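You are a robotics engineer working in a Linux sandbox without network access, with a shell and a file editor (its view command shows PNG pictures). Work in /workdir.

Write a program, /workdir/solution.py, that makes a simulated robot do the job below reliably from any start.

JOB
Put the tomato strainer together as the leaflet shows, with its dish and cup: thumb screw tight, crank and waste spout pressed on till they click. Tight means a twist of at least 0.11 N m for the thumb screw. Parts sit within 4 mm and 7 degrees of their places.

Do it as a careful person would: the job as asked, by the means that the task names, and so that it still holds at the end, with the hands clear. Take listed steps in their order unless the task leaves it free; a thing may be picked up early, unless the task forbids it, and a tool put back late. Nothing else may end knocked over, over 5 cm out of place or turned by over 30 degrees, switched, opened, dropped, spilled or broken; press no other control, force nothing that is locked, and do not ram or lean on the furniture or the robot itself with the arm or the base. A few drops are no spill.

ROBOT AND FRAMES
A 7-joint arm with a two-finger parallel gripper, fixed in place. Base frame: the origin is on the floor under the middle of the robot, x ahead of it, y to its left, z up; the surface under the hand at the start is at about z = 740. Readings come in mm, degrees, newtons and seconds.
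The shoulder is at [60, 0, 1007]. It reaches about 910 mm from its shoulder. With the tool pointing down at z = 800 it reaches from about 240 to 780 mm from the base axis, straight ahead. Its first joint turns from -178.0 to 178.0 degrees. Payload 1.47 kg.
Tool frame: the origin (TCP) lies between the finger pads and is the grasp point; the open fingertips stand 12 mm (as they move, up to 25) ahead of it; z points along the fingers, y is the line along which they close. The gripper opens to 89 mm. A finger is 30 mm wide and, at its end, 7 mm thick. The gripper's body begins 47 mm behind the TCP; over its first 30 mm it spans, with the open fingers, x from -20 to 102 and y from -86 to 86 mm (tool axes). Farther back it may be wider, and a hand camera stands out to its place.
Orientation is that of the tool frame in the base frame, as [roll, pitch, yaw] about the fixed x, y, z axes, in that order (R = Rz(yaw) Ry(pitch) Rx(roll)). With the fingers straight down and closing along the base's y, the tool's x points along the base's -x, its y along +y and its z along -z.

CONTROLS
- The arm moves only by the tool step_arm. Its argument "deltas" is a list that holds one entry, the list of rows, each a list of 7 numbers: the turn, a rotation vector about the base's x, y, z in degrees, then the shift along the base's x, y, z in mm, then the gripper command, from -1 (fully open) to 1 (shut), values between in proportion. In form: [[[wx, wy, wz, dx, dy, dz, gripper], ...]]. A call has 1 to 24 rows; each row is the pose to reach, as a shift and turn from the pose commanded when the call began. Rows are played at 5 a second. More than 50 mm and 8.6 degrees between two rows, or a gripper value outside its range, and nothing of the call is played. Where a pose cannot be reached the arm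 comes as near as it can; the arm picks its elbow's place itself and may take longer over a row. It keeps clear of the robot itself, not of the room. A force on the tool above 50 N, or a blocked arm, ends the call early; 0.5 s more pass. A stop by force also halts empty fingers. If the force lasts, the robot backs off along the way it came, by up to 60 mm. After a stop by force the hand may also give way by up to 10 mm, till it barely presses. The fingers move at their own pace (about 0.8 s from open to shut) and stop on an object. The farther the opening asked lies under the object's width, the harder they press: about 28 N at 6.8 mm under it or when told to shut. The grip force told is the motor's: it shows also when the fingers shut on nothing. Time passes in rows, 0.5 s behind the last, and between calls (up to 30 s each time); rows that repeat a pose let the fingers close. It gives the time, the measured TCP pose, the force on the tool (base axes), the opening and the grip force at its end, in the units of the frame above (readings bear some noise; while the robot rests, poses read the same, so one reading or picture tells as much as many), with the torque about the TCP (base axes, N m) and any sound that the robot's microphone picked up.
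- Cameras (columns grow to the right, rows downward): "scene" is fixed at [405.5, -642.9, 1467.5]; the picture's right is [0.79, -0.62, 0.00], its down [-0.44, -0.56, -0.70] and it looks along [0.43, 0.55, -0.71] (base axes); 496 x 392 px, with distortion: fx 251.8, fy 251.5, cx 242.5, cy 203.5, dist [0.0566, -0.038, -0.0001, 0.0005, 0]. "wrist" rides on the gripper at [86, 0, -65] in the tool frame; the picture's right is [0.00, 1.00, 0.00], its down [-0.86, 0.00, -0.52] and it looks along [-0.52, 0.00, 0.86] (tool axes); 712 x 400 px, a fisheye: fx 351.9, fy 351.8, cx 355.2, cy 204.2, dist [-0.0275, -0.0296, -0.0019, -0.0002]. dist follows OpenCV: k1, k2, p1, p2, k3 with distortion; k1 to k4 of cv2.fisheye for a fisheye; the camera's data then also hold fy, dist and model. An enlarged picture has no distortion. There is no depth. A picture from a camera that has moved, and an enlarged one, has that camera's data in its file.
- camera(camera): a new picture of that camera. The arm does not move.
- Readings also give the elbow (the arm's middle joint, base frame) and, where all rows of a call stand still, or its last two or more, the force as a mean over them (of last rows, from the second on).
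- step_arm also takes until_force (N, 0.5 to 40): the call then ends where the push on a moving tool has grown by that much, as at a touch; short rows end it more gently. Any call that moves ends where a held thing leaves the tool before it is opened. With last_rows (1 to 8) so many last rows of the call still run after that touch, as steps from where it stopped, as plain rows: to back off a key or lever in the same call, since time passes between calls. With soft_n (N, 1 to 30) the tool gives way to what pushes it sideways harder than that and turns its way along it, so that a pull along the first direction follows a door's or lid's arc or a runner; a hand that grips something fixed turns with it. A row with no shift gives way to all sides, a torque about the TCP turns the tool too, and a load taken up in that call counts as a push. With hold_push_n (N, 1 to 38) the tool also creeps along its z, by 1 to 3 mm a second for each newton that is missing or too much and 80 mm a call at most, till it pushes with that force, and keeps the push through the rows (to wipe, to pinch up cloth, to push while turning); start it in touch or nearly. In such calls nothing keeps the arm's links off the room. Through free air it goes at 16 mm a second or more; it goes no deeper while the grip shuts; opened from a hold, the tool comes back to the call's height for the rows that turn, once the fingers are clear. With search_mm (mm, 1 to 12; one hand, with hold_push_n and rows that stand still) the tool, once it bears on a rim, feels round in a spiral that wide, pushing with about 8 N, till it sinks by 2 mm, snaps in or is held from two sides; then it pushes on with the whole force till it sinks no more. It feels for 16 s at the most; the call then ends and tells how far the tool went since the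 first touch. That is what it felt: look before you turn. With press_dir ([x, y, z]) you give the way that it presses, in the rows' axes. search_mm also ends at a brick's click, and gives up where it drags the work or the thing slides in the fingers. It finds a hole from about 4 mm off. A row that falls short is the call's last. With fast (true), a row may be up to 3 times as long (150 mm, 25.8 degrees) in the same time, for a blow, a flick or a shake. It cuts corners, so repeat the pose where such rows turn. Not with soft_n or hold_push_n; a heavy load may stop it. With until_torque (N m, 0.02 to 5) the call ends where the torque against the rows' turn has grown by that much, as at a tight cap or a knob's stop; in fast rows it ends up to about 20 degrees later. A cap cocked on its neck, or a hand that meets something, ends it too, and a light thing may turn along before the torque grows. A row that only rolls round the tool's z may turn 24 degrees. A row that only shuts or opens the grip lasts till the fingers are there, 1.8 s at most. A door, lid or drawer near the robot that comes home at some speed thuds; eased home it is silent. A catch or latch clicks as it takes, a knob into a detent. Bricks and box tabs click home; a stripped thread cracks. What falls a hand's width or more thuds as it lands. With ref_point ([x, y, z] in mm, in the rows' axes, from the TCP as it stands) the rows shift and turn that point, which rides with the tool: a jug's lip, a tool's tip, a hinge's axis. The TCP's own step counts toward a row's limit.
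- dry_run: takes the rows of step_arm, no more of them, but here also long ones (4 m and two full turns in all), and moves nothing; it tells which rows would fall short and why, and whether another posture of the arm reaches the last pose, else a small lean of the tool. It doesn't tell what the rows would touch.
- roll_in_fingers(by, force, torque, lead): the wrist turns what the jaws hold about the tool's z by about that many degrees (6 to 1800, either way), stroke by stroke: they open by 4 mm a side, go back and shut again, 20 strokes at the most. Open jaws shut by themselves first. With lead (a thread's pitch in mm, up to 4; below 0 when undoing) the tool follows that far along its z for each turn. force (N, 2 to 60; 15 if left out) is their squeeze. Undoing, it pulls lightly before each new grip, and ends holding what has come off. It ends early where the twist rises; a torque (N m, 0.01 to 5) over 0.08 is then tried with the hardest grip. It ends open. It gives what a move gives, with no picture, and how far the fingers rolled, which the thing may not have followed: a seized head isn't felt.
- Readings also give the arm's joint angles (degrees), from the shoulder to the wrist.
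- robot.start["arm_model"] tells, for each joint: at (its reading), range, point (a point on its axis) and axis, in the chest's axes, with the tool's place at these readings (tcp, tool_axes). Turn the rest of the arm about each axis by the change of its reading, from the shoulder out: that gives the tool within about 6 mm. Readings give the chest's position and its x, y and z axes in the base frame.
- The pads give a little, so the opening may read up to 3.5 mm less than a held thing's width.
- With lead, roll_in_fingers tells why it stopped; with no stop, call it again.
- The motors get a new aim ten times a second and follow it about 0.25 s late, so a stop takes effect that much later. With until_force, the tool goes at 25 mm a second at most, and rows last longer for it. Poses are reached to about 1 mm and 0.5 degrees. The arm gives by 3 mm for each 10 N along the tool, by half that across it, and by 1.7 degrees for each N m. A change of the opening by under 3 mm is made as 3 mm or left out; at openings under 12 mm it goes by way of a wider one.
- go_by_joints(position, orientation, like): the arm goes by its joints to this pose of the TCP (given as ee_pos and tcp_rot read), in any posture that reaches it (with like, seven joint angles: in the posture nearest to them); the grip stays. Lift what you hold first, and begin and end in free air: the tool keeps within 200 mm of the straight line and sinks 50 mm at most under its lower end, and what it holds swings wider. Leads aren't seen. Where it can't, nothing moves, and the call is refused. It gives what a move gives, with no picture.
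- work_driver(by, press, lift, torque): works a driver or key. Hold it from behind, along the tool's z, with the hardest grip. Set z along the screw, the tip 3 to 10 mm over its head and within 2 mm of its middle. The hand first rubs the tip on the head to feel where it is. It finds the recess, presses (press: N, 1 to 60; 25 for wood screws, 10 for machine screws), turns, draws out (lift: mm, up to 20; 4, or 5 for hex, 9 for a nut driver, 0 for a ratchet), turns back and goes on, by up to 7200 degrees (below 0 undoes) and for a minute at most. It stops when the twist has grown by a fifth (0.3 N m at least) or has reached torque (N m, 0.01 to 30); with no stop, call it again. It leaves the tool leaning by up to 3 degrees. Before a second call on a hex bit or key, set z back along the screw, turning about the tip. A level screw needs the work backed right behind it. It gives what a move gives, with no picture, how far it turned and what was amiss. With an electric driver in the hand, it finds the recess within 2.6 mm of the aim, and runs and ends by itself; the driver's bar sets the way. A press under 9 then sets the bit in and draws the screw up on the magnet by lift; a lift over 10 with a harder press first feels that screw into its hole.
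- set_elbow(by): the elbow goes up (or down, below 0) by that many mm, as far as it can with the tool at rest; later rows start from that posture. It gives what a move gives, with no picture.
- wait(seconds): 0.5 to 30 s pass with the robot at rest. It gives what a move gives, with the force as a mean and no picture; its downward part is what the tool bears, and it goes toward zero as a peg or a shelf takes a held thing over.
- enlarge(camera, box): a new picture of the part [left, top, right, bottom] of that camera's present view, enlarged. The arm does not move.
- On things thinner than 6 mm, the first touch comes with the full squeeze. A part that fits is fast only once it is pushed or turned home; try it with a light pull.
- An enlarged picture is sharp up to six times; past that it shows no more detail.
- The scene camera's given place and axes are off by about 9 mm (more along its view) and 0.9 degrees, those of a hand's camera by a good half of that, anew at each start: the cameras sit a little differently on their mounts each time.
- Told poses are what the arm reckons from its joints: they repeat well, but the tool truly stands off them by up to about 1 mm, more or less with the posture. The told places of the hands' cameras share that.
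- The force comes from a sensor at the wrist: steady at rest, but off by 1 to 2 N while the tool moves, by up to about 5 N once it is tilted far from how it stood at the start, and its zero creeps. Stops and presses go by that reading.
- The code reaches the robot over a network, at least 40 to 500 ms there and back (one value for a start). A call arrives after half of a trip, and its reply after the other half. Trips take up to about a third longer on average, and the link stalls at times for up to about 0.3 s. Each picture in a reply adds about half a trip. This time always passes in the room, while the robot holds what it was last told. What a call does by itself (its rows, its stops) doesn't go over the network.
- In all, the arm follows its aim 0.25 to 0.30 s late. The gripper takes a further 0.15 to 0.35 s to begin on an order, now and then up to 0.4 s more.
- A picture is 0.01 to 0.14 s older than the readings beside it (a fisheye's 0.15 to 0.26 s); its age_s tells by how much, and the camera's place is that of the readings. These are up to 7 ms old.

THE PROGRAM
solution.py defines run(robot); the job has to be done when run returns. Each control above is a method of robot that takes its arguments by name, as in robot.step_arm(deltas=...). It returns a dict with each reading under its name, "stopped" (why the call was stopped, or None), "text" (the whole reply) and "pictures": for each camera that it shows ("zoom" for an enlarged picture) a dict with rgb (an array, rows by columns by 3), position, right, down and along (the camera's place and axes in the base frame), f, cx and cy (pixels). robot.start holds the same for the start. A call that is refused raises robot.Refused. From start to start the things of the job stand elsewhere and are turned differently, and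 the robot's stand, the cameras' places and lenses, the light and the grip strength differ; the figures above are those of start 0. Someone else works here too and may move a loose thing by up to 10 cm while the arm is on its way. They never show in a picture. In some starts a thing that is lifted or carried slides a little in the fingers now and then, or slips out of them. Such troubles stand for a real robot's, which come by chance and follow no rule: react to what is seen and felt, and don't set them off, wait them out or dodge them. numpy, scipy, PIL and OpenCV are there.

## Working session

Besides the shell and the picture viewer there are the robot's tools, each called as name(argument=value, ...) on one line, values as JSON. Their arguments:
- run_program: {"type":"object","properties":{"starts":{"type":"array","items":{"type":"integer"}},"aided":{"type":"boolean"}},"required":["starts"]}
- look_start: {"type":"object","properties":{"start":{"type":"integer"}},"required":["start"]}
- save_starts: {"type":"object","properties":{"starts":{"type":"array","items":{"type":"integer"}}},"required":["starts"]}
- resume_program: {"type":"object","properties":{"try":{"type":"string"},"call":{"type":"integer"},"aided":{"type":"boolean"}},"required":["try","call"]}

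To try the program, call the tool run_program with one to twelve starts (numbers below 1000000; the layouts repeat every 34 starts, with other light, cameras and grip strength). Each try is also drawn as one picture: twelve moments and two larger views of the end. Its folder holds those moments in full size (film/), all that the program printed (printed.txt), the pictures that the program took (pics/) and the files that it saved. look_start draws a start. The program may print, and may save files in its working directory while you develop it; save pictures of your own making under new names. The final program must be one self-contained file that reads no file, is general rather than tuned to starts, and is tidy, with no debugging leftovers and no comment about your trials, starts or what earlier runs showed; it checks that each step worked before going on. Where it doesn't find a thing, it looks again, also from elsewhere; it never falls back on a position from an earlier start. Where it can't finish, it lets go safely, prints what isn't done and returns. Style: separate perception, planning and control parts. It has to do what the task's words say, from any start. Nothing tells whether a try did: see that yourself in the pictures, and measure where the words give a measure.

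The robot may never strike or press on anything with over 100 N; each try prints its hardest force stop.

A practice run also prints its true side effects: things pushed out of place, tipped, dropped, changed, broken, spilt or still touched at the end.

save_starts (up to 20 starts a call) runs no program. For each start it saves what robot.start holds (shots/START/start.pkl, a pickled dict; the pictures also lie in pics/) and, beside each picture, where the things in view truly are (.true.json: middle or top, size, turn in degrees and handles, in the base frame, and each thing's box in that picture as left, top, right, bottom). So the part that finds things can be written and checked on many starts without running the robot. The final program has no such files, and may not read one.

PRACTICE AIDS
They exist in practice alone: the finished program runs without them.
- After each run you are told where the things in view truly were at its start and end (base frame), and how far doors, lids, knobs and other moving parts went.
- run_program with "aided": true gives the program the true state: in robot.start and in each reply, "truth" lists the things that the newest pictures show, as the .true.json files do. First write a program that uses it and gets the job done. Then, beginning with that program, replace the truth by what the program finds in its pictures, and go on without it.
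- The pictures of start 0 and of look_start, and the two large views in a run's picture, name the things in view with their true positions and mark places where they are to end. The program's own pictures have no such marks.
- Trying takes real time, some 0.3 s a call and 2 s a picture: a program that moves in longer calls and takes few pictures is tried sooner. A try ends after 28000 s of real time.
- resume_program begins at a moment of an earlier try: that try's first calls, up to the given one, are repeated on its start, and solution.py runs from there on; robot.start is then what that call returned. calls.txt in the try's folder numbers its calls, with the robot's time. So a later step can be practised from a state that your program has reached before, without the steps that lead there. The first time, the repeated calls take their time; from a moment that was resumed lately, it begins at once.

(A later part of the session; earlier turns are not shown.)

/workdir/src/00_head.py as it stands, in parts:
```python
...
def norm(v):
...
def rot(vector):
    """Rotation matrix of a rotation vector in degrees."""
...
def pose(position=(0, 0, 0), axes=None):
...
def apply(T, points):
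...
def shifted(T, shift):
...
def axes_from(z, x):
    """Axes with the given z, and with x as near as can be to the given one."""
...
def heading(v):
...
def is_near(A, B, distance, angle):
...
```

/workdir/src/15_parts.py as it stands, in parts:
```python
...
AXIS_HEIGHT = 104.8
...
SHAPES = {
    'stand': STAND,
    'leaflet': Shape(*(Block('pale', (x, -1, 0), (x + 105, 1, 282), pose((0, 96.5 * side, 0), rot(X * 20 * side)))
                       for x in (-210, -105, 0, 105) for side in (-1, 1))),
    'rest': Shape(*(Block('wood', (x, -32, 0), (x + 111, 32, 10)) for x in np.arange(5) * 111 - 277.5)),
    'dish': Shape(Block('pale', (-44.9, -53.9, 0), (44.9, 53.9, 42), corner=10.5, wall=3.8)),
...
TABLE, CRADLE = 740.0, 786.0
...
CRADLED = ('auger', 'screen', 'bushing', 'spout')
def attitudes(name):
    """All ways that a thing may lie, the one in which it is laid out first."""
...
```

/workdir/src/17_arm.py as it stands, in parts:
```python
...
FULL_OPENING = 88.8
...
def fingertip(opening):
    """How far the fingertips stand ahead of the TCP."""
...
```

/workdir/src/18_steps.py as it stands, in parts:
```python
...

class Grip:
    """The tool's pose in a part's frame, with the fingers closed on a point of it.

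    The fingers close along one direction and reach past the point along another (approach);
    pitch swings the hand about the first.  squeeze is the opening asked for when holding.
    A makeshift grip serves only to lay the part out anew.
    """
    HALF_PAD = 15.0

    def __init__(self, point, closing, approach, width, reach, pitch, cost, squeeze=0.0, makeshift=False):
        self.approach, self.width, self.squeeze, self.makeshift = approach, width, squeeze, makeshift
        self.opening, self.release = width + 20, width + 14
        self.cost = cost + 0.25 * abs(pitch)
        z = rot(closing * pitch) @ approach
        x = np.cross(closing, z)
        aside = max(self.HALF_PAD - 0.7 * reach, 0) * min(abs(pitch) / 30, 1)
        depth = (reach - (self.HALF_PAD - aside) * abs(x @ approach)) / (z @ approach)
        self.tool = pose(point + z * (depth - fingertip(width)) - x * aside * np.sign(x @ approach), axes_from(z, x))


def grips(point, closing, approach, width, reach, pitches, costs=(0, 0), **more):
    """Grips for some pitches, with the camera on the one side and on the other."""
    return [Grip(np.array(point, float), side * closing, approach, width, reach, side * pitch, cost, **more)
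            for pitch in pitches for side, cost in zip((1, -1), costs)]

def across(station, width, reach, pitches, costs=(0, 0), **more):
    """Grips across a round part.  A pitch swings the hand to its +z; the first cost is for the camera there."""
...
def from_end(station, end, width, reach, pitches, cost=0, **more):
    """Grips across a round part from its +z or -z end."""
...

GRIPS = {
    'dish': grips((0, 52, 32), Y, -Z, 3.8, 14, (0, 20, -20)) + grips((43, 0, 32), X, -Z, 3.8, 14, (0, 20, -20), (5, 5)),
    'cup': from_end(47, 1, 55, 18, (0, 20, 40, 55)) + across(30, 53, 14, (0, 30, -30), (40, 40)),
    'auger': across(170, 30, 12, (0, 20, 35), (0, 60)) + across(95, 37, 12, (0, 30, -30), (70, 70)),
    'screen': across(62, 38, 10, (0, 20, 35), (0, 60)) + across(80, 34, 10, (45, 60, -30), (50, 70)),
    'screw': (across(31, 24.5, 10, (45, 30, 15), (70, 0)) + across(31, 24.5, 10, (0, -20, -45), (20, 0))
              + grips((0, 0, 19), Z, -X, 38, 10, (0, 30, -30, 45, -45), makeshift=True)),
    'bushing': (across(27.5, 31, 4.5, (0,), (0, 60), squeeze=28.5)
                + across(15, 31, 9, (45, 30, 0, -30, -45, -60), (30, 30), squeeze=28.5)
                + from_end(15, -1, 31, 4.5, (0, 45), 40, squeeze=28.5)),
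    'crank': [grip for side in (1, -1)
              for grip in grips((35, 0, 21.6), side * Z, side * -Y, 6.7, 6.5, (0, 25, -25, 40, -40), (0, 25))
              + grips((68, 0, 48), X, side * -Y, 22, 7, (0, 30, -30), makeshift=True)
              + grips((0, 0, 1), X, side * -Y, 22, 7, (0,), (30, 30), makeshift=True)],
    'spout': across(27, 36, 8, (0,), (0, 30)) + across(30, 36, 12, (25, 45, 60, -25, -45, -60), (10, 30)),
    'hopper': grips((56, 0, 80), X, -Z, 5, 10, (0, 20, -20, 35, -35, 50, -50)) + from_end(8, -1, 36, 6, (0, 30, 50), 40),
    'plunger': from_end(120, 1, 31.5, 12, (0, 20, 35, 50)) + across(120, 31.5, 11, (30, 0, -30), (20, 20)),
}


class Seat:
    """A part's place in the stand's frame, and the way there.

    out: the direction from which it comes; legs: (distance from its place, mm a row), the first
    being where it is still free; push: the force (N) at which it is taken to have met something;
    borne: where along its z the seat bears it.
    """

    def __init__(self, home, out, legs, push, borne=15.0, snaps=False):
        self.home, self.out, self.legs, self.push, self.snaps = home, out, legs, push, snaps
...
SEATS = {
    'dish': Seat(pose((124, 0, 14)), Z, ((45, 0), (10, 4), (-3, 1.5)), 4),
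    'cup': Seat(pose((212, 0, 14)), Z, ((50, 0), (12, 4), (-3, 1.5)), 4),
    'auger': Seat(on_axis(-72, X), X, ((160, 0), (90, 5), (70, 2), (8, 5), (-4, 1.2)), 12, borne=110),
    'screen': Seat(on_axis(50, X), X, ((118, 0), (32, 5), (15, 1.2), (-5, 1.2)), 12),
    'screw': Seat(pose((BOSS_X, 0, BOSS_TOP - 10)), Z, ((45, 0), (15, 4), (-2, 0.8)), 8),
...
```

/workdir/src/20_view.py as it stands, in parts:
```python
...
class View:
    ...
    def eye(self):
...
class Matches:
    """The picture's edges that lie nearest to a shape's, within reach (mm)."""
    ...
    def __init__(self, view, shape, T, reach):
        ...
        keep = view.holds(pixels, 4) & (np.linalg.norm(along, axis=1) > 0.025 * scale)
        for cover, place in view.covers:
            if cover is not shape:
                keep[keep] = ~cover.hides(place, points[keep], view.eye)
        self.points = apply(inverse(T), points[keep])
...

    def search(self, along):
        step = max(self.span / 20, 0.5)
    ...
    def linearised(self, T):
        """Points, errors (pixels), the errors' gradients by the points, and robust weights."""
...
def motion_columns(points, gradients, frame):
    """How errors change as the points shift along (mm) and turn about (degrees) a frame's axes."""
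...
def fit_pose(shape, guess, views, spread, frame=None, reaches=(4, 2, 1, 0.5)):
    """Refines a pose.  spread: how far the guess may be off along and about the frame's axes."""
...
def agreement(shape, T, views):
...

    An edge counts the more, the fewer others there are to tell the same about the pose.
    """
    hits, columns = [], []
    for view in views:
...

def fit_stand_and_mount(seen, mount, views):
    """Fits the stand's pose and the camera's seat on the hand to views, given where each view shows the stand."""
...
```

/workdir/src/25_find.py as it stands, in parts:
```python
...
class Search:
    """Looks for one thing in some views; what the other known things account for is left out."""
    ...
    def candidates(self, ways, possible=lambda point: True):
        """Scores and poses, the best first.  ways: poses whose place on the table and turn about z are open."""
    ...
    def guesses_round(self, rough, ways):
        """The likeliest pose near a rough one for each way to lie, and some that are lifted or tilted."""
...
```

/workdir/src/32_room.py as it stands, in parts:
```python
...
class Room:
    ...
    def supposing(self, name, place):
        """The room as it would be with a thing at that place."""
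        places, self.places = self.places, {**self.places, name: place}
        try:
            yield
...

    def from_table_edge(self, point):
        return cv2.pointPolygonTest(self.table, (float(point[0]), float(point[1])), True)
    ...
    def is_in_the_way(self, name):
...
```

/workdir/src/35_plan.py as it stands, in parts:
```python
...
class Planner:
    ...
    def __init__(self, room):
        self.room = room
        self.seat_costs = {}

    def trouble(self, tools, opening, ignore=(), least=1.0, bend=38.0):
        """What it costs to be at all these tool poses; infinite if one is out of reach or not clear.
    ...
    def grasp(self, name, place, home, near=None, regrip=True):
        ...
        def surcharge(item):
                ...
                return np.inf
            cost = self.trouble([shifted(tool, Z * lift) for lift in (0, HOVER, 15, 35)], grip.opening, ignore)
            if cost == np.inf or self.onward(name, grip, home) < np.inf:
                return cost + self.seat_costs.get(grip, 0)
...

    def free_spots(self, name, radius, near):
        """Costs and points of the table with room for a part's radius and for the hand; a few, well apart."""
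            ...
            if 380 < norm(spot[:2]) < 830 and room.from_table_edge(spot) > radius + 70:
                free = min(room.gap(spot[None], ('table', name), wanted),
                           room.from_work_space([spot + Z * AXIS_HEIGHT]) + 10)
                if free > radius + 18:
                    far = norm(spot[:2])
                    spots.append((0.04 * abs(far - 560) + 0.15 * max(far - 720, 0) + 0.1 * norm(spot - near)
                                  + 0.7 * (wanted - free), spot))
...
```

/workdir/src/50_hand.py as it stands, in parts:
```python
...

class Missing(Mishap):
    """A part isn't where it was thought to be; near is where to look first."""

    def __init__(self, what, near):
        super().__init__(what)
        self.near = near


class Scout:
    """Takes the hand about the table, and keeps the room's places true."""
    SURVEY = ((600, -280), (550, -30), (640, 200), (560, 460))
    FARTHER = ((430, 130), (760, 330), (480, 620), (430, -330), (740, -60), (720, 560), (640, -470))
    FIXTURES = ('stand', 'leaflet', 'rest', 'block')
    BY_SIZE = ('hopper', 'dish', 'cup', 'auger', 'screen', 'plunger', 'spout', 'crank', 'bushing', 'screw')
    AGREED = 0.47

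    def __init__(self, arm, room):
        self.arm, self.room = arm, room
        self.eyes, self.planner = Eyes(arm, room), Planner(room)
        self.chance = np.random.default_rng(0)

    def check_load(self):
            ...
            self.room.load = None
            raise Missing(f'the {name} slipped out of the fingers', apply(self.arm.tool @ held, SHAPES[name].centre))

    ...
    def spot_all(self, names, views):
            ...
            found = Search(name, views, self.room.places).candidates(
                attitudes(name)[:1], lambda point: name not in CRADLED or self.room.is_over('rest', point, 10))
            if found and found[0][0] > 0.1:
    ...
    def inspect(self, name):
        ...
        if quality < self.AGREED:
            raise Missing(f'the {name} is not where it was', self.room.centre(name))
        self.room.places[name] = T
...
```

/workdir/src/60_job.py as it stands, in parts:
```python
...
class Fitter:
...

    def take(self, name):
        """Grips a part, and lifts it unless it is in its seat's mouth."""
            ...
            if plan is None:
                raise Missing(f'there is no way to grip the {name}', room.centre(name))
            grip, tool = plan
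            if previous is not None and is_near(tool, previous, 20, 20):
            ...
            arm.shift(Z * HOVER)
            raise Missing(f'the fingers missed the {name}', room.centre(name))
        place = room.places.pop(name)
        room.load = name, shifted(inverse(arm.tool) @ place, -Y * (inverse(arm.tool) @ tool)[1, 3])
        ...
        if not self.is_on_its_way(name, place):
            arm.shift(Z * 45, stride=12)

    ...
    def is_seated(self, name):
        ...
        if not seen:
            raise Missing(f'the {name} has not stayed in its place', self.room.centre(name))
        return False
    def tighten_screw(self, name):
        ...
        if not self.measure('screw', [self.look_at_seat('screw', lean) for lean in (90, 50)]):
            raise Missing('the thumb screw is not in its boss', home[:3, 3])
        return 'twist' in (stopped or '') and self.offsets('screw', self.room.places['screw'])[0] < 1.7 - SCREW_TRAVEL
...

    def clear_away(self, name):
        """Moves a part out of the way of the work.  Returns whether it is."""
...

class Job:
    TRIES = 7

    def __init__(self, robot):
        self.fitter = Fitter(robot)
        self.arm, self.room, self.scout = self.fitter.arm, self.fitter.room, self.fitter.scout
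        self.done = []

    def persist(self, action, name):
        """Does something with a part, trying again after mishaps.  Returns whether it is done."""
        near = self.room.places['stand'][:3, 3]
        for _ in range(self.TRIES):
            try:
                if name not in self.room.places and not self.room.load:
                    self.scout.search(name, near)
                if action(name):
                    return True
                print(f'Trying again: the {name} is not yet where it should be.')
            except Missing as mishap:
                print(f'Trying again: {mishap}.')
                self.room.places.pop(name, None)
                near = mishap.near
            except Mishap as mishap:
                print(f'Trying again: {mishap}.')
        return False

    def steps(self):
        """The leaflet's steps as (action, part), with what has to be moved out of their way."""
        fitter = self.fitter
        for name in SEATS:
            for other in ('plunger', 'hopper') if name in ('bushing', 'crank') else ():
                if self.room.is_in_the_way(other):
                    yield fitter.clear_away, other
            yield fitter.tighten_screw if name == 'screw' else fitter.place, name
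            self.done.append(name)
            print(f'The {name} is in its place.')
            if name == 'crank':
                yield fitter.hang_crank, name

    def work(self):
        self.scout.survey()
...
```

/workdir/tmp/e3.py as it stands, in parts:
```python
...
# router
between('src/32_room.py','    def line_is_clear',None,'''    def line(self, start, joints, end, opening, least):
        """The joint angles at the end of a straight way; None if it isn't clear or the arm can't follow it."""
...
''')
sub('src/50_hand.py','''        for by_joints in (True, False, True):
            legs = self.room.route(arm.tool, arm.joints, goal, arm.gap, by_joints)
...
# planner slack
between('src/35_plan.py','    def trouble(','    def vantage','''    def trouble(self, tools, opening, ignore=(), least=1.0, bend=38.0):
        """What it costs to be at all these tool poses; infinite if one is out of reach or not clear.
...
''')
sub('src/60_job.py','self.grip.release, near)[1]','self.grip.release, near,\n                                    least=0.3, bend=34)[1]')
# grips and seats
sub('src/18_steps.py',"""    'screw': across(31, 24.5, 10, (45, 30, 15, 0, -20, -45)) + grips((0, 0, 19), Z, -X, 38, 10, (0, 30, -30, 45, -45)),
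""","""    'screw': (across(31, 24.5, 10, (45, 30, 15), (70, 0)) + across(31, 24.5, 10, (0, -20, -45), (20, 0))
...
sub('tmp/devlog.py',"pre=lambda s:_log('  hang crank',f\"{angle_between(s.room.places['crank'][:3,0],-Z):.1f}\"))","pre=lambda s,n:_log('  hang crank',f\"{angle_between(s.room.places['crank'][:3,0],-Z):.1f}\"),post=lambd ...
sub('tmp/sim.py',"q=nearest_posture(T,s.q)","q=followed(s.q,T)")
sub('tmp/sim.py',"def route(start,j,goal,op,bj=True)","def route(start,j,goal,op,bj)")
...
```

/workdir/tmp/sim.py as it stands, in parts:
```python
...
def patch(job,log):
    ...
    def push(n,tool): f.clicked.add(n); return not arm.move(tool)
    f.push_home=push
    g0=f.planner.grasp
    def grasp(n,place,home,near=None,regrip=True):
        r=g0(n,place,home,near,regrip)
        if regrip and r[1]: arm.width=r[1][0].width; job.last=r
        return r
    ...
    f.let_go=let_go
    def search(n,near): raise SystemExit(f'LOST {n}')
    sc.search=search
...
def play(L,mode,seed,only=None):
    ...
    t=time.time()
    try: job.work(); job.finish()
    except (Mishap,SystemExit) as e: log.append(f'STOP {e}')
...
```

```bash
cd /workdir/tmp && python3 - <<'E'
from ed import *
# visibility
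sub('20_view.py','''        for cover, place in view.covers:
            if cover is not shape:
                keep[keep]''','''        self.in_picture = int(keep.sum())
        for cover, place in view.covers:
            if cover is not shape:
                keep[keep]''')
between('20_view.py','    hits, columns = [], []','def fit_stand_and_mount','''    hits, columns, in_picture = [], [], 0
    for view in views:
        here = fit_pose(shape, T, [view], (0.3, 0.3, 0.3, 0.01, 0.01, 0.01), reaches=(1.2, 0.6)) if len(views) > 1 else T
        match = Matches(view, shape, here, 2 * shape.exact_to)
        points, errors, gradients, _ = match.linearised(here)
        hits.append(match.weights * (np.abs(errors) < max(match.span / 2, 1.2)))
        columns.append(motion_columns(points, gradients, pose(apply(here, shape.centre))))
        in_picture += match.in_picture
    hits, J = np.concatenate(hits), np.vstack(columns)
    weights = (J @ np.linalg.inv(J.T @ J + np.eye(6)) * J).sum(1) + 6 / max(len(hits), 1)
    return hits @ weights / max(weights.sum(), 1) * min(len(hits) / max(0.2 * in_picture, 30), 1)


''')
sub('20_view.py','''    An edge counts the more, the fewer others there are to tell the same about the pose.
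''','''    An edge counts the more, the fewer others tell the same about the pose.  What is all but hidden counts little.
''')
# grips
between('18_steps.py','class Grip:','def grips(','''class Grip:
    """The tool's pose in a part's frame, with the fingers closed on a point of it.

    The fingers close along one direction and reach past the point along another (approach);
    pitch swings the hand about the first.  squeeze is the opening asked for when holding, and
    slack how much wider than the part they come.  A makeshift grip serves only to lay the part out anew.
    """
    HALF_PAD = 15.0

    def __init__(self, point, closing, approach, width, reach, pitch, cost, slack, squeeze=0.0, makeshift=False):
        self.approach, self.width, self.squeeze, self.makeshift = approach, width, squeeze, makeshift
        self.opening, self.release = width + slack, width + min(slack, 14)
        self.cost = cost + 0.25 * abs(pitch) + 5 * (20 - slack)
        z = rot(closing * pitch) @ approach
        x = np.cross(closing, z)
        aside = max(self.HALF_PAD - 0.7 * reach, 0) * min(abs(pitch) / 30, 1)
        depth = (reach - (self.HALF_PAD - aside) * abs(x @ approach)) / (z @ approach)
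        self.tool = pose(point + z * (depth - fingertip(width)) - x * aside * np.sign(x @ approach), axes_from(z, x))


''')
sub('18_steps.py','''side * pitch, cost, **more)
            for pitch in pitches for side, cost in zip((1, -1), costs)]''','''side * pitch, cost, slack, **more)
            for slack in (20, 9) for pitch in pitches for side, cost in zip((1, -1), costs)]''')
between('18_steps.py','GRIPS = {','class Seat','''GRIPS = {
    'dish': (grips((0, 52, 32), Y, -Z, 3.8, 14, (0, 20, -20, 40, -40))
             + grips((43, 0, 32), X, -Z, 3.8, 14, (0, 20, -20, 40, -40), (5, 5))),
    'cup': (from_end(47, 1, 55, 18, (0, 20, 40, 55)) + across(30, 53, 14, (0, 30, -30, -50), (40, 40))
            + from_end(10, -1, 51, 10, (30, 50), 40)),
    'auger': (across(170, 30, 12, (0, 20, 35), (0, 60)) + across(170, 30, 12, (-25, 50), (50, 70))
              + across(95, 37, 12, (0, 30, -30), makeshift=True) + across(25, 10, 6, (0, -30), (60, 60), makeshift=True)),
    'screen': (across(62, 38, 10, (0, 20, 35), (0, 60)) + across(80, 34, 10, (0, 45, 60, -30), (50, 70))
               + across(15, 49.5, 10, (0, -30, -50), makeshift=True)),
    'screw': (across(31, 24.5, 10, (45, 30, 22, 15), (70, 0)) + across(31, 24.5, 10, (0, -12, -22, -32, -45, -60), (20, 0))
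              + grips((0, 0, 19), Z, -X, 38, 10, (0, 22, -22, 30, -30, 40, -40), makeshift=True)
              + from_end(10, -1, 5.6, 7, (30, 50), makeshift=True)),
    'bushing': (across(27.5, 31, 4.5, (0,), (0, 60), squeeze=28.5)
                + across(15, 31, 9, (60, 45, 30), (30, 30), squeeze=28.5)
                + across(15, 31, 9, (0, -30, -45, -60), squeeze=28.5, makeshift=True)
                + from_end(15, -1, 31, 4.5, (0, 30, 45), squeeze=28.5, makeshift=True)),
    'crank': [grip for side in (1, -1)
              for grip in grips((35, 0, 21.6), side * Z, side * -Y, 6.7, 6.5, (0, 12, -12, 25, -25, 40, -40), (0, 25))
              + grips((68, 0, 48), X, side * -Y, 22, 7, (0, 30, -30), makeshift=True)
              + grips((0, 0, 1), X, side * -Y, 22, 7, (0,), (30, 30), makeshift=True)],
    'spout': across(27, 36, 8, (0,), (0, 30)) + across(30, 36, 12, (25, 45, 60, -25, -45, -60), (10, 30)),
    'hopper': (grips((56, 0, 80), X, -Z, 5, 10, (0, 20, -20, 35, -35, 50, -50))
               + from_end(8, -1, 36, 6, (0, 30, 50, 65), makeshift=True)),
    'plunger': (from_end(120, 1, 31.5, 12, (0, 20, 35, 50)) + across(120, 31.5, 11, (30, 0, -30), (20, 20))
                + across(70, 22, 8, (0, 30, -30, 50, -50), makeshift=True)),
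}


''')
# room
sub('32_room.py','''        """The room as it would be with a thing at that place."""
        places, self.places = self.places, {**self.places, name: place}
''','''        """The room as it would be with a thing at that place, or without it."""
        places = self.places
        self.places = {other: T for other, T in {**places, name: place}.items() if T is not None}
''')
sub('32_room.py','''    def from_table_edge(''','''    def may_lie_at(self, point):
        return not self.is_over('leaflet', point) and (self.table is None or self.from_table_edge(point) > -30)

    def from_table_edge(''')
sub('50_hand.py',"""                attitudes(name)[:1], lambda point: name not in CRADLED or self.room.is_over('rest', point, 10))""",
"""                attitudes(name)[:1], lambda point: name in self.FIXTURES or (
                    self.room.is_over('rest', point, 10) if name in CRADLED else self.room.may_lie_at(point)))""")
between('50_hand.py','class Missing','class Scout','''class Missing(Mishap):
    """A part isn't where it was thought to be; last is that pose."""

    def __init__(self, what, last):
        super().__init__(what)
        self.last = last


class Slipped(Missing):
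    """A part has left the fingers."""


class Hemmed(Mishap):
    """A part can't be gripped as long as another lies where it does."""

    def __init__(self, name, other):
        super().__init__(f'the {other} keeps the hand from the {name}')
        self.other = other


''')
sub('50_hand.py',"raise Missing(f'the {name} slipped out of the fingers', apply(self.arm.tool @ held, SHAPES[name].centre))","raise Slipped(f'the {name} slipped out of the fingers', self.arm.tool @ held)")
sub('50_hand.py',"raise Missing(f'the {name} is not where it was', self.room.centre(name))","raise Missing(f'the {name} is not where it was', self.room.places[name])")
between('50_hand.py','    def search(',None,'''    def search(self, name, last, likely):
        """Looks for a lost part: at some likely poses, then round the last one, then all over the table."""
        room, near = self.room, apply(last, SHAPES[name].centre)
        self.arm.opening = FULL_OPENING
        self.arm.rest(1.5)
        if likely and self.confirm(name, likely[0], likely):
            return
        for spot in [near] + sorted(self.SURVEY + self.FARTHER, key=lambda spot: norm(near[:2] - spot)):
            with suppress(Mishap):
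                search = Search(name, self.eyes.tell_colours([self.overlook(spot, 400)]), room.places)
                tried = []
                for score, T in search.candidates(attitudes(name), room.may_lie_at):
                    centre = apply(T, SHAPES[name].centre)
                    if score > 0.15 and len(tried) < 2 and all(norm(centre - other) > 50 for other in tried):
                        tried.append(centre)
                        if self.confirm(name, T, likely):
                            return
        raise Mishap(f'the {name} is not to be seen')

    def confirm(self, name, rough, likely):
        """Looks at a place from three sides, and notes the part's pose if it is there."""
        shape, views = SHAPES[name], []
        centre = apply(rough, shape.centre)
        with self.room.supposing(name, rough):
            for side in (-90, 0, 90):
                with suppress(Mishap):
                    self.face(centre, 150 + 1.3 * shape.radius, heading(centre) + side, 0)
                    views.append(self.eyes.close(name, apply(rough, shape.points), margin=30))
        if views:
            search = Search(name, self.eyes.tell_colours(views), self.room.places)
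            quality, T = sight_anyhow(name, search.guesses_round(rough, attitudes(name)) + likely, views)
            if quality > self.AGREED + 0.1:
                self.room.places[name] = T
        return name in self.room.places


''')
# planner
sub('35_plan.py','''        self.seat_costs = {}
''','''        self.seat_costs = {}
        self.failed_grasps = []
''')
sub('35_plan.py','''            cost = self.trouble([shifted(tool, Z * lift) for lift in (0, HOVER, 15, 35)], grip.opening, ignore)
''','''            cost = self.trouble([shifted(tool, Z * lift) for lift in (0, HOVER, 15, 35)], grip.opening, ignore, bend=36)
            cost += 80 * sum(is_near(tool, failed, 15, 18) for failed in self.failed_grasps)
''')
sub('35_plan.py','''    def free_spots(''','''    def hindrance(self, name, home, loose):
        """The nearest of some loose parts without which a part could be gripped; or None."""
        room = self.room
        for far, other in sorted((norm(room.centre(other) - room.centre(name)), other) for other in loose):
            with room.supposing(other, None):
                if far < 300 and self.grasp(name, room.places[name], home)[1]:
                    return other
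        return None

    def free_spots(''')
sub('35_plan.py','''                free = min(room.gap(spot[None], ('table', name), wanted),
                           room.from_work_space([spot + Z * AXIS_HEIGHT]) + 10)
''','''                free = min(room.gap(spot[None], ('table', name), wanted),
                           room.from_work_space([spot + Z * AXIS_HEIGHT]) + 10,
                           *(np.linalg.norm((np.outer((0.7, 0.85, 1), point) - spot)[:, :2], axis=1).min() - 110
                             for point in self.kept_free))
''')
sub('35_plan.py','''        self.failed_grasps = []
''','''        self.failed_grasps = []
        self.kept_free = []  # points that the hand has to get at, from the robot's side
''')
# fitter
sub('60_job.py','''                raise Missing(f'there is no way to grip the {name}', room.centre(name))
''','''                loose = [other for other in room.places if other in SEATS and other != name and not self.is_home(other)]
                other = self.planner.hindrance(name, self.home(name), loose)
                raise Hemmed(name, other) if other else Missing(f'there is no way to grip the {name}', room.places[name])
''')
sub('60_job.py','''            raise Missing(f'the fingers missed the {name}', room.centre(name))
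''','''            self.planner.failed_grasps.append(tool)
            raise Missing(f'the fingers missed the {name}', room.places[name])
''')
sub('60_job.py',"arm.shift(Z * 45, stride=12)","arm.shift(Z * (30 if arm.tool[2, 3] < CRADLE or name not in CRADLED else 45), stride=12)")
sub('60_job.py',"raise Missing(f'the {name} has not stayed in its place', self.room.centre(name))","raise Missing(f'the {name} has not stayed in its place', self.room.places[name])")
sub('60_job.py',"raise Missing('the thumb screw is not in its boss', home[:3, 3])","raise Missing('the thumb screw is not in its boss', home)")
sub('60_job.py','''    def take(self, name):''','''    def find(self, name, last):
        """Looks for a lost part.  One that was last on its way in may have stayed there, or gone home."""
        out, aside, _ = self.offsets(name, last)
        self.scout.search(name, last, [last, self.home(name)] if aside < 15 and out < SEATS[name].lead + 5 else [])

    def take(self, name):''')
sub('60_job.py','''    def clear_away(''','''    def keep(self, name):
        """Sees to it that a part which was in its seat still is."""
        return (not self.room.load and self.is_home(name) and self.is_seated(name)) or self.place(name)

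    def clear_away(''')
between('60_job.py','class Job:',None,'''class Job:
    TRIES = 8

    def __init__(self, robot):
        self.fitter = Fitter(robot)
        self.arm, self.room, self.scout = self.fitter.arm, self.fitter.room, self.fitter.scout
        self.done = []
        self.has_slipped = False

    def persist(self, action, name):
        """Does something with a part, trying again after mishaps.  Returns whether it is done."""
        last = self.room.places['stand']
        for _ in range(self.TRIES):
            try:
                if name not in self.room.places and not self.room.load:
                    self.fitter.find(name, last)
                if action(name):
                    return True
            except (Mishap, self.arm.robot.Refused) as mishap:
                print(f'Trying again: {mishap}.')
                self.has_slipped |= isinstance(mishap, Slipped)
                if isinstance(mishap, Missing):
                    self.room.places.pop(name, None)
                    last = mishap.last
                if isinstance(mishap, Hemmed) and action != self.fitter.clear_away:
                    self.fitter.planner.kept_free.append(self.room.centre(name))
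                    if not self.persist(self.fitter.clear_away, mishap.other):
                        return False
        return False

    def steps(self):
        """The leaflet's steps as (action, part), with what has to be moved out of their way or looked at again."""
        fitter = self.fitter
        for name in SEATS:
            for other in ('plunger', 'hopper') if name in ('bushing', 'crank') else ():
                if self.room.is_in_the_way(other):
                    yield fitter.clear_away, other
            yield fitter.tighten_screw if name == 'screw' else fitter.place, name
            if name == 'crank':
                yield fitter.hang_crank, name
            if self.has_slipped:
                self.has_slipped = False
                yield from ((fitter.keep, other) for other in self.done[:2])
            self.done.append(name)
            print(f'The {name} is in its place.')

    def work(self):
        self.scout.survey()
        for action, name in self.steps():
            if not self.persist(action, name):
                if name in self.done:
                    self.done.remove(name)
                return

    def empty_hand(self):
        if self.room.load:
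            self.fitter.lay_aside()

    def withdraw(self):
        """Takes the hand clear; what it still holds is first set down right under it."""
        if self.room.load:
            self.arm.shift(-Z * (self.arm.tool[2, 3] - TABLE), stride=4, until_force=3)
            self.fitter.let_go()
        self.arm.opening = FULL_OPENING
        self.scout.overlook((480, 0), 420)


def run(robot):
    job = Job(robot)
    for part in (job.work, job.empty_hand, job.withdraw):
        try:
            part()
        except Exception as error:  # whatever has gone wrong, the hand is still to be emptied and taken clear
            print(f'Stopped: {error}.')
    left = [name for name in SEATS if name not in job.done]
    print('Not done: ' + ', '.join(left) + '.' if left else 'The strainer is put together.')
''')
sub('tmp/sim.py','def search(n,near)','def search(n,last,likely)')
sub('tmp/sim.py','job.work(); job.finish()','job.work(); job.withdraw()')
sub('tmp/sim.py',"    f.push_home=push\n","    f.push_home=push\n    la=f.lay_aside\n    def lay(): log.append(f'lay {room.load[0]}'); la()\n    f.lay_aside=lay\n")
E
export OMP_NUM_THREADS=1; (python3 sim.py synth 28 35 36 > o1.txt 2>&1 &  python3 sim.py plain 11 3 12 > o2.txt 2>&1 ; wait); cat o1.txt o2.txt | cut -c1-220
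```

```text
seed 28 layout 2 done 10 36s route 14s {} (screw x1)
seed 35 layout 9 done 10 39s route 14s {} (screw x3)
seed 36 layout 10 done 10 43s route 21s {} (screw x3)
seed 11 layout 11 done 10 32s route 14s {}
     lay screw
seed 3 layout 3 done 10 39s route 17s {}
     lay screw
     lay plunger
seed 12 layout 12 done 4 8s route 4s {}
     Trying again: there is no way to grip the screw.
     STOP LOST screw
```

```bash
cd /workdir && ls && cat build.sh && wc -l src/* && cat tmp/devlog.py
```

```text
__pycache__
build.sh
pics
runs
shots
solution.py
src
src_bak25
src_old1
start0
tmp
#!/bin/bash
# usage: build.sh [extra files appended]
cd /workdir; cat src/*.py "$@" > solution.py; python3 -m py_compile solution.py
   115 src/00_head.py
   215 src/10_shapes.py
    83 src/15_parts.py
   137 src/17_arm.py
   101 src/18_steps.py
   183 src/20_view.py
   260 src/25_find.py
    61 src/30_paths.py
    91 src/32_room.py
   107 src/33_route.py
   189 src/35_plan.py
    86 src/40_arm.py
    53 src/45_eyes.py
   206 src/50_hand.py
   341 src/60_job.py
  2228 total


# ---------------------------------------------------------------- dev logging
import pickle as _pk, time as _tm, traceback as _tb, os as _os
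np.set_printoptions(precision=1, suppress=True, linewidth=200)
RESUME = globals().get('RESUME'); STOP_AFTER = globals().get('STOP_AFTER'); ONLY = globals().get('ONLY')
_NM={'pulp dish':'dish','skins cup':'cup','strainer auger':'auger','strainer screen':'screen','shaft bushing':'bushing','strainer hopper':'hopper','strainer plunger':'plunger','thumb screw':'screw','strainer crank':'crank','waste spout':'spout','drying rest':'rest','peg block':'block'}
class _D: calls=0; clock=0.0; truth={}; n=0; job=None; t0=_tm.process_time()
def _six(T): return np.r_[T[:3,3],rotvec(T[:3,:3])]
def _desc(T):
    if T is None: return 'None'
    l,f=lean_and_facing(T); return f'{T[:3,3].round()} lean {norm(l):.0f}>{heading(T[:3,2]):.0f} face {f:.0f}'
_LOG=open('log.txt','w'); _print=print
def _log(*a): _print(f'[{_D.calls} {_D.clock:.0f}s]',*a,file=_LOG,flush=True)
def print(*a):
    _log('PRINT',*a)
    if 'is in its place' not in a[0]: _print(a[0][:60] if 'Traceback' not in a[0] else a[0][-400:])
class _Robot:
    def __init__(s,r): s.r=r; s.start=r.start; s.Refused=r.Refused
    def __getattr__(s,name):
        def call(**k):
            try: rep=getattr(s.r,name)(**k)
            except s.r.Refused as e:
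                _log('REFUSED',name,str(e)[:60],np.array(k.get('position',[])).round(),np.array(k.get('like',[])).round(),'from',_D.job.arm.tool[:3,3].round(),_D.job.arm.joints.round()); raise
            _D.calls+=1; _D.clock=rep.get('clock',_D.clock)
            h=[l for l in rep['text'].splitlines() if 'heard' in l]
            if rep.get('stopped') or h: _log('  ',name,str(rep.get('stopped')).replace('the force on the tool changed by as much as was asked; the commanded pose','force')[:(25 if 'as was asked;' in str(rep.get('stopped')) else 150)],h,'F',np.array(rep.get('ft_force',[0]*3)),'gap',rep.get('finger_gap'))
            tr=rep.get('truth') or []
            if rep.get('pictures'):
                for t in (tr.get('things',[]) if isinstance(tr,dict) else tr):
                    n=_NM.get(t['name'],t['name']); old=_D.truth.get(n); _D.truth[n]=t
                    if old and n!=getattr(_D,'cur',None) and norm(np.array(old['centre'])-t['centre'])>4: _log('   TRUTH moved',n,old['centre'],'->',t['centre'],t['yaw'],t['tilt'])
            return rep
        return call
def _overlay(v,items,size=480):
    im=v.rgb[:,:,::-1].copy(); s=size/max(v.size); im=cv2.resize(im,None,fx=s,fy=s,interpolation=cv2.INTER_AREA)
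    for sh,T in items:
        p,_=sh.edges(T,v.eye,7/v.scale_at(apply(T,sh.centre)))
        for c,pl in v.covers:
            if c is not sh and type(sh) is Shape or c is v.covers[0][0]: p=p[~c.hides(pl,p,v.eye)]
        u=v.project(p)
        for q in (u[v.holds(u)]+0.5)*s-0.5: cv2.circle(im,(int(q[0]*16),int(q[1]*16)),10,(255,0,255),-1,cv2.LINE_AA,4)
    return im
def _save(tag,v,items,size=480):
    cv2.imwrite(f'o{_D.calls:04d}_{tag}.jpg',_overlay(v,items,size),[cv2.IMWRITE_JPEG_QUALITY,88])
def _dump(tag,*x): _pk.dump(x,open(f'd{_D.calls:04d}_{tag}.pkl','wb'))
def _slim(v):
    import copy; w=copy.copy(v); w.__dict__={k:x for k,x in v.__dict__.items() if k not in('lab','colours','rgb','covers')}
    nm={id(s):n for n,s in SHAPES.items()}
    return dict(w.__dict__,png=cv2.imencode('.png',v.rgb)[1],gap=_D.job.arm.gap,covers=[(nm[id(c)],T) for c,T in v.covers[1:]])
def _err(n,T):
    t=_D.truth.get(n); return '' if not t else f"err {apply(T,SHAPES[n].centre)-t['centre']} (true {t['centre']} {t['yaw']}/{t['tilt']})"
def _wrapf(name,post):
    f=globals()[name]
    def g(*a,**k):
        r=f(*a,**k); post(r,*a,**k); return r
    globals()[name]=g
def _wrapm(cls,name,pre=None,post=None):
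    f=getattr(cls,name)
    def g(s,*a,**k):
        if pre: pre(s,*a,**k)
        r=f(s,*a,**k)
        if post: post(r,s,*a,**k)
        return r
    setattr(cls,name,g)
def _p_lying(r,n,guess,views,free=False):
    _log(f'   lying {n} q={r[0]:.2f} moved {(r[1]-guess)[:3,3]} {turn_between(r[1],guess):.0f}deg',_err(n,r[1])); _save('lying_'+n,views[0],[(SHAPES[n],r[1])]); _dump('lying_'+n,guess,[_slim(v) for v in views],r)
def _p_held(r,n,held,view):
    gap=_D.job.arm.gap
    _log(f'   held {n} q={r[0]:.2f} gap {gap} change {_six(r[1]@inverse(held))}',_err(n,view.tool@r[1])); _save('held_'+n,view,[(SHAPES[n],view.tool@r[1])]); _dump('held_'+n,held,[_slim(view)],r)
def _p_seated(r,n,guess,views):
    _log(f'   seated {n} q={r[0]:.2f} offsets {np.array(_D.job.fitter.offsets(n,r[1]))} in stand {_six(inverse(_D.job.room.places["stand"])@r[1])[:3]}',_err(n,r[1])); _save('seated_'+n,views[0],[(SHAPES[n],r[1])]); _dump('seated_'+n,guess,[_slim(v) for v in views],r)
def _p_any(r,n,guesses,views):
    _log(f'   anyhow {n} q={r[0]:.2f} z {r[1][:3,2].round(2).tolist()}',_err(n,r[1])); _dump('any_'+n,guesses,[_slim(v) for v in views],r)
    for i,v in enumerate(views): _save(f'any{i}_'+n,v,[(SHAPES[n],r[1])])
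_wrapf('sight_anyhow',_p_any); _wrapf('sight_lying',_p_lying); _wrapf('sight_held',_p_held); _wrapf('sight_seated',_p_seated)
def _p_cal(r,seen,mount,views):
    _log('   stand',_six(r[0]),'mount',_six(inverse(mount)@r[1]).round(2).tolist(),'agree',[round(float(agreement(STAND,r[0],[v])),2) for v in views])
    for i,v in enumerate(views): _save(f'cal{i}',v,[(STAND,r[0])])
_wrapf('fit_stand_and_mount',_p_cal)
def _p_spot(r,s,names,views):
    if 'screw' in names:
        _log('   table',s.room.table[:,0].min(0),s.room.table[:,0].max(0))
        _log('   spotted',' '.join(f"{n}:"+(f"{norm(s.room.centre(n)-_D.truth[n]['centre']):.0f}" if n in _D.truth else '?') if n in s.room.places else n+':NONE' for n in names))
        for i,v in enumerate(views): _save(f'survey{i}',v,[(SHAPES[n],T) for n,T in s.room.places.items()],712)
        _dump('survey',[_slim(v) for v in views],dict(s.room.places),dict(_D.truth))
_wrapm(Scout,'spot_all',post=_p_spot)
_wrapm(Scout,'stand_from_here',post=lambda r,s,near:_log('   stand from here',apply(r@inverse(s.room.places['stand']),near)-near))
_wrapm(Scout,'search',pre=lambda s,n,near:_log(' search',n,near))
_wrapm(Scout,'confirm',post=lambda r,s,n,T:_log('   confirm',n,T[:3,3],r))
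def _p_route(r,s,manner,strain):
    start,goal=s.stations[:2]
    if r is None: _dump('noroute',s.room.places,s.room.load,s.room.table,start,s.joints,goal,s.opening,0); _log('   NO ROUTE',manner.__name__,strain,_desc(start),'->',_desc(goal),s.least.round())
    elif s.room.load: _log('   carry',manner.__name__,' > '.join(f"{apply(T@s.room.load[1],SHAPES[s.room.load[0]].centre).round()[:2]} h{s.height(T):.0f}" for T in [start]+[l[0][-1] for l in r]))
_wrapm(Router,'way',post=_p_route)
def _p_grasp(r,s,n,place,home,near=None,regrip=True):
    if regrip: _log(f'  grasp {n} cost {r[0]:.0f}',*((f'#{GRIPS[n].index(r[1][0])}',_desc(r[1][1])) if r[1] else ()))
_wrapm(Planner,'grasp',post=_p_grasp)
_wrapm(Planner,'laying',post=lambda r,s,n,*a:_log('  laying',n,_desc(r)))
_wrapm(Fitter,'take',post=lambda r,s,n:_log('  took',n,'gap',s.arm.gap,s.arm.reading['finger_force']))
def _p_push(r,s,n,tool):
    _log('  push',n,r,f'short by {(s.arm.tool-tool)[:3,3]@s.way_out(n):.1f}',_desc(tool),'F',s.arm.force,'gap',s.arm.gap,'j',s.arm.joints.round())
_wrapm(Fitter,'push_home',post=_p_push)
_wrapm(Fitter,'tighten_screw',post=lambda r,s,n:_log('  tighten',r))
_wrapm(Arm,'roll',post=lambda r,s,*a:_log('   roll',[l for l in s.reading['text'].splitlines() if 'roll' in l.lower()][:2],s.tool[:3,3]))
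_wrapm(Fitter,'hang_crank',pre=lambda s,n:_log('  hang crank',f"{angle_between(s.room.places['crank'][:3,0],-Z):.1f}"),post=lambda r,s,n:_log('  hung',r,f"{angle_between(s.room.places['crank'][:3,0],-Z):.1f}"))
def _p_persist(s,action,n):
    _D.cur=n; e=s.scout.eyes
    _log('STEP',action.__name__,n,f'cpu {_tm.process_time()-_D.t0:.0f}')
    _pk.dump(dict(lens=e.lens,mount=e.mount,told=e.told_mount,tone=e.tone,table=s.room.table,places=s.room.places,load=s.room.load,grip=GRIPS[s.room.load[0]].index(s.fitter.grip) if s.room.load else None,opening=s.arm.opening,done=s.done,calls=_D.calls,truth=_D.truth),open(f's{_D.calls:04d}_{n}.state','wb'))
    if STOP_AFTER and STOP_AFTER in s.done: raise SystemExit
_wrapm(Job,'persist',pre=_p_persist)
_Job_init=Job.__init__
def _init(s,robot):
    global SEATS
    d=_pk.load(open('/workdir/runs/'+RESUME,'rb')) if RESUME else None
    if d: robot.start=dict(robot.start,pictures={'wrist':d['lens']})
    _Job_init(s,robot); _D.job=s
    if d:
        e=s.scout.eyes; e.mount,e.told_mount,e.tone=d['mount'],d['told'],d['tone']; s.room.places=d['places']; s.room.table=d['table']; s.room.load=d['load']; s.fitter.grip=d.get('grip') is not None and GRIPS[d['load'][0]][d['grip']]; s.arm.opening=d['opening']; _D.calls=d['calls']; _D.truth=d['truth']
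        s.scout.survey=lambda:None; p=s.persist
        s.persist=lambda a,n: True if n in d['done'] else p(a,n)
Job.__init__=_init
_run=run
def run(robot):
    try: _run(_Robot(robot))
    except SystemExit: _log('stopped for dev')
    except Exception: print('Traceback '+_tb.format_exc()[-900:])
    _log(f'END cpu {_tm.process_time()-_D.t0:.0f}')
def _p_follow(r,s,poses,**k):
    if not r and poses and not is_near(s.tool,poses[-1],4,3): _log('   SHORT',_desc(poses[-1]),'got',_desc(s.tool),s.joints.round(),s.reading['text'][:160].replace('\n',' '))
_wrapm(Arm,'follow',post=_p_follow)
def _p_swing(r,s,T,j):
    if not is_near(s.tool,T,4,3) or np.abs(s.joints-j).max()>25: _log('   SWING off',_desc(T),'got',_desc(s.tool),s.joints.round(),'wanted',j.round())
_wrapm(Arm,'swing',post=_p_swing)
```

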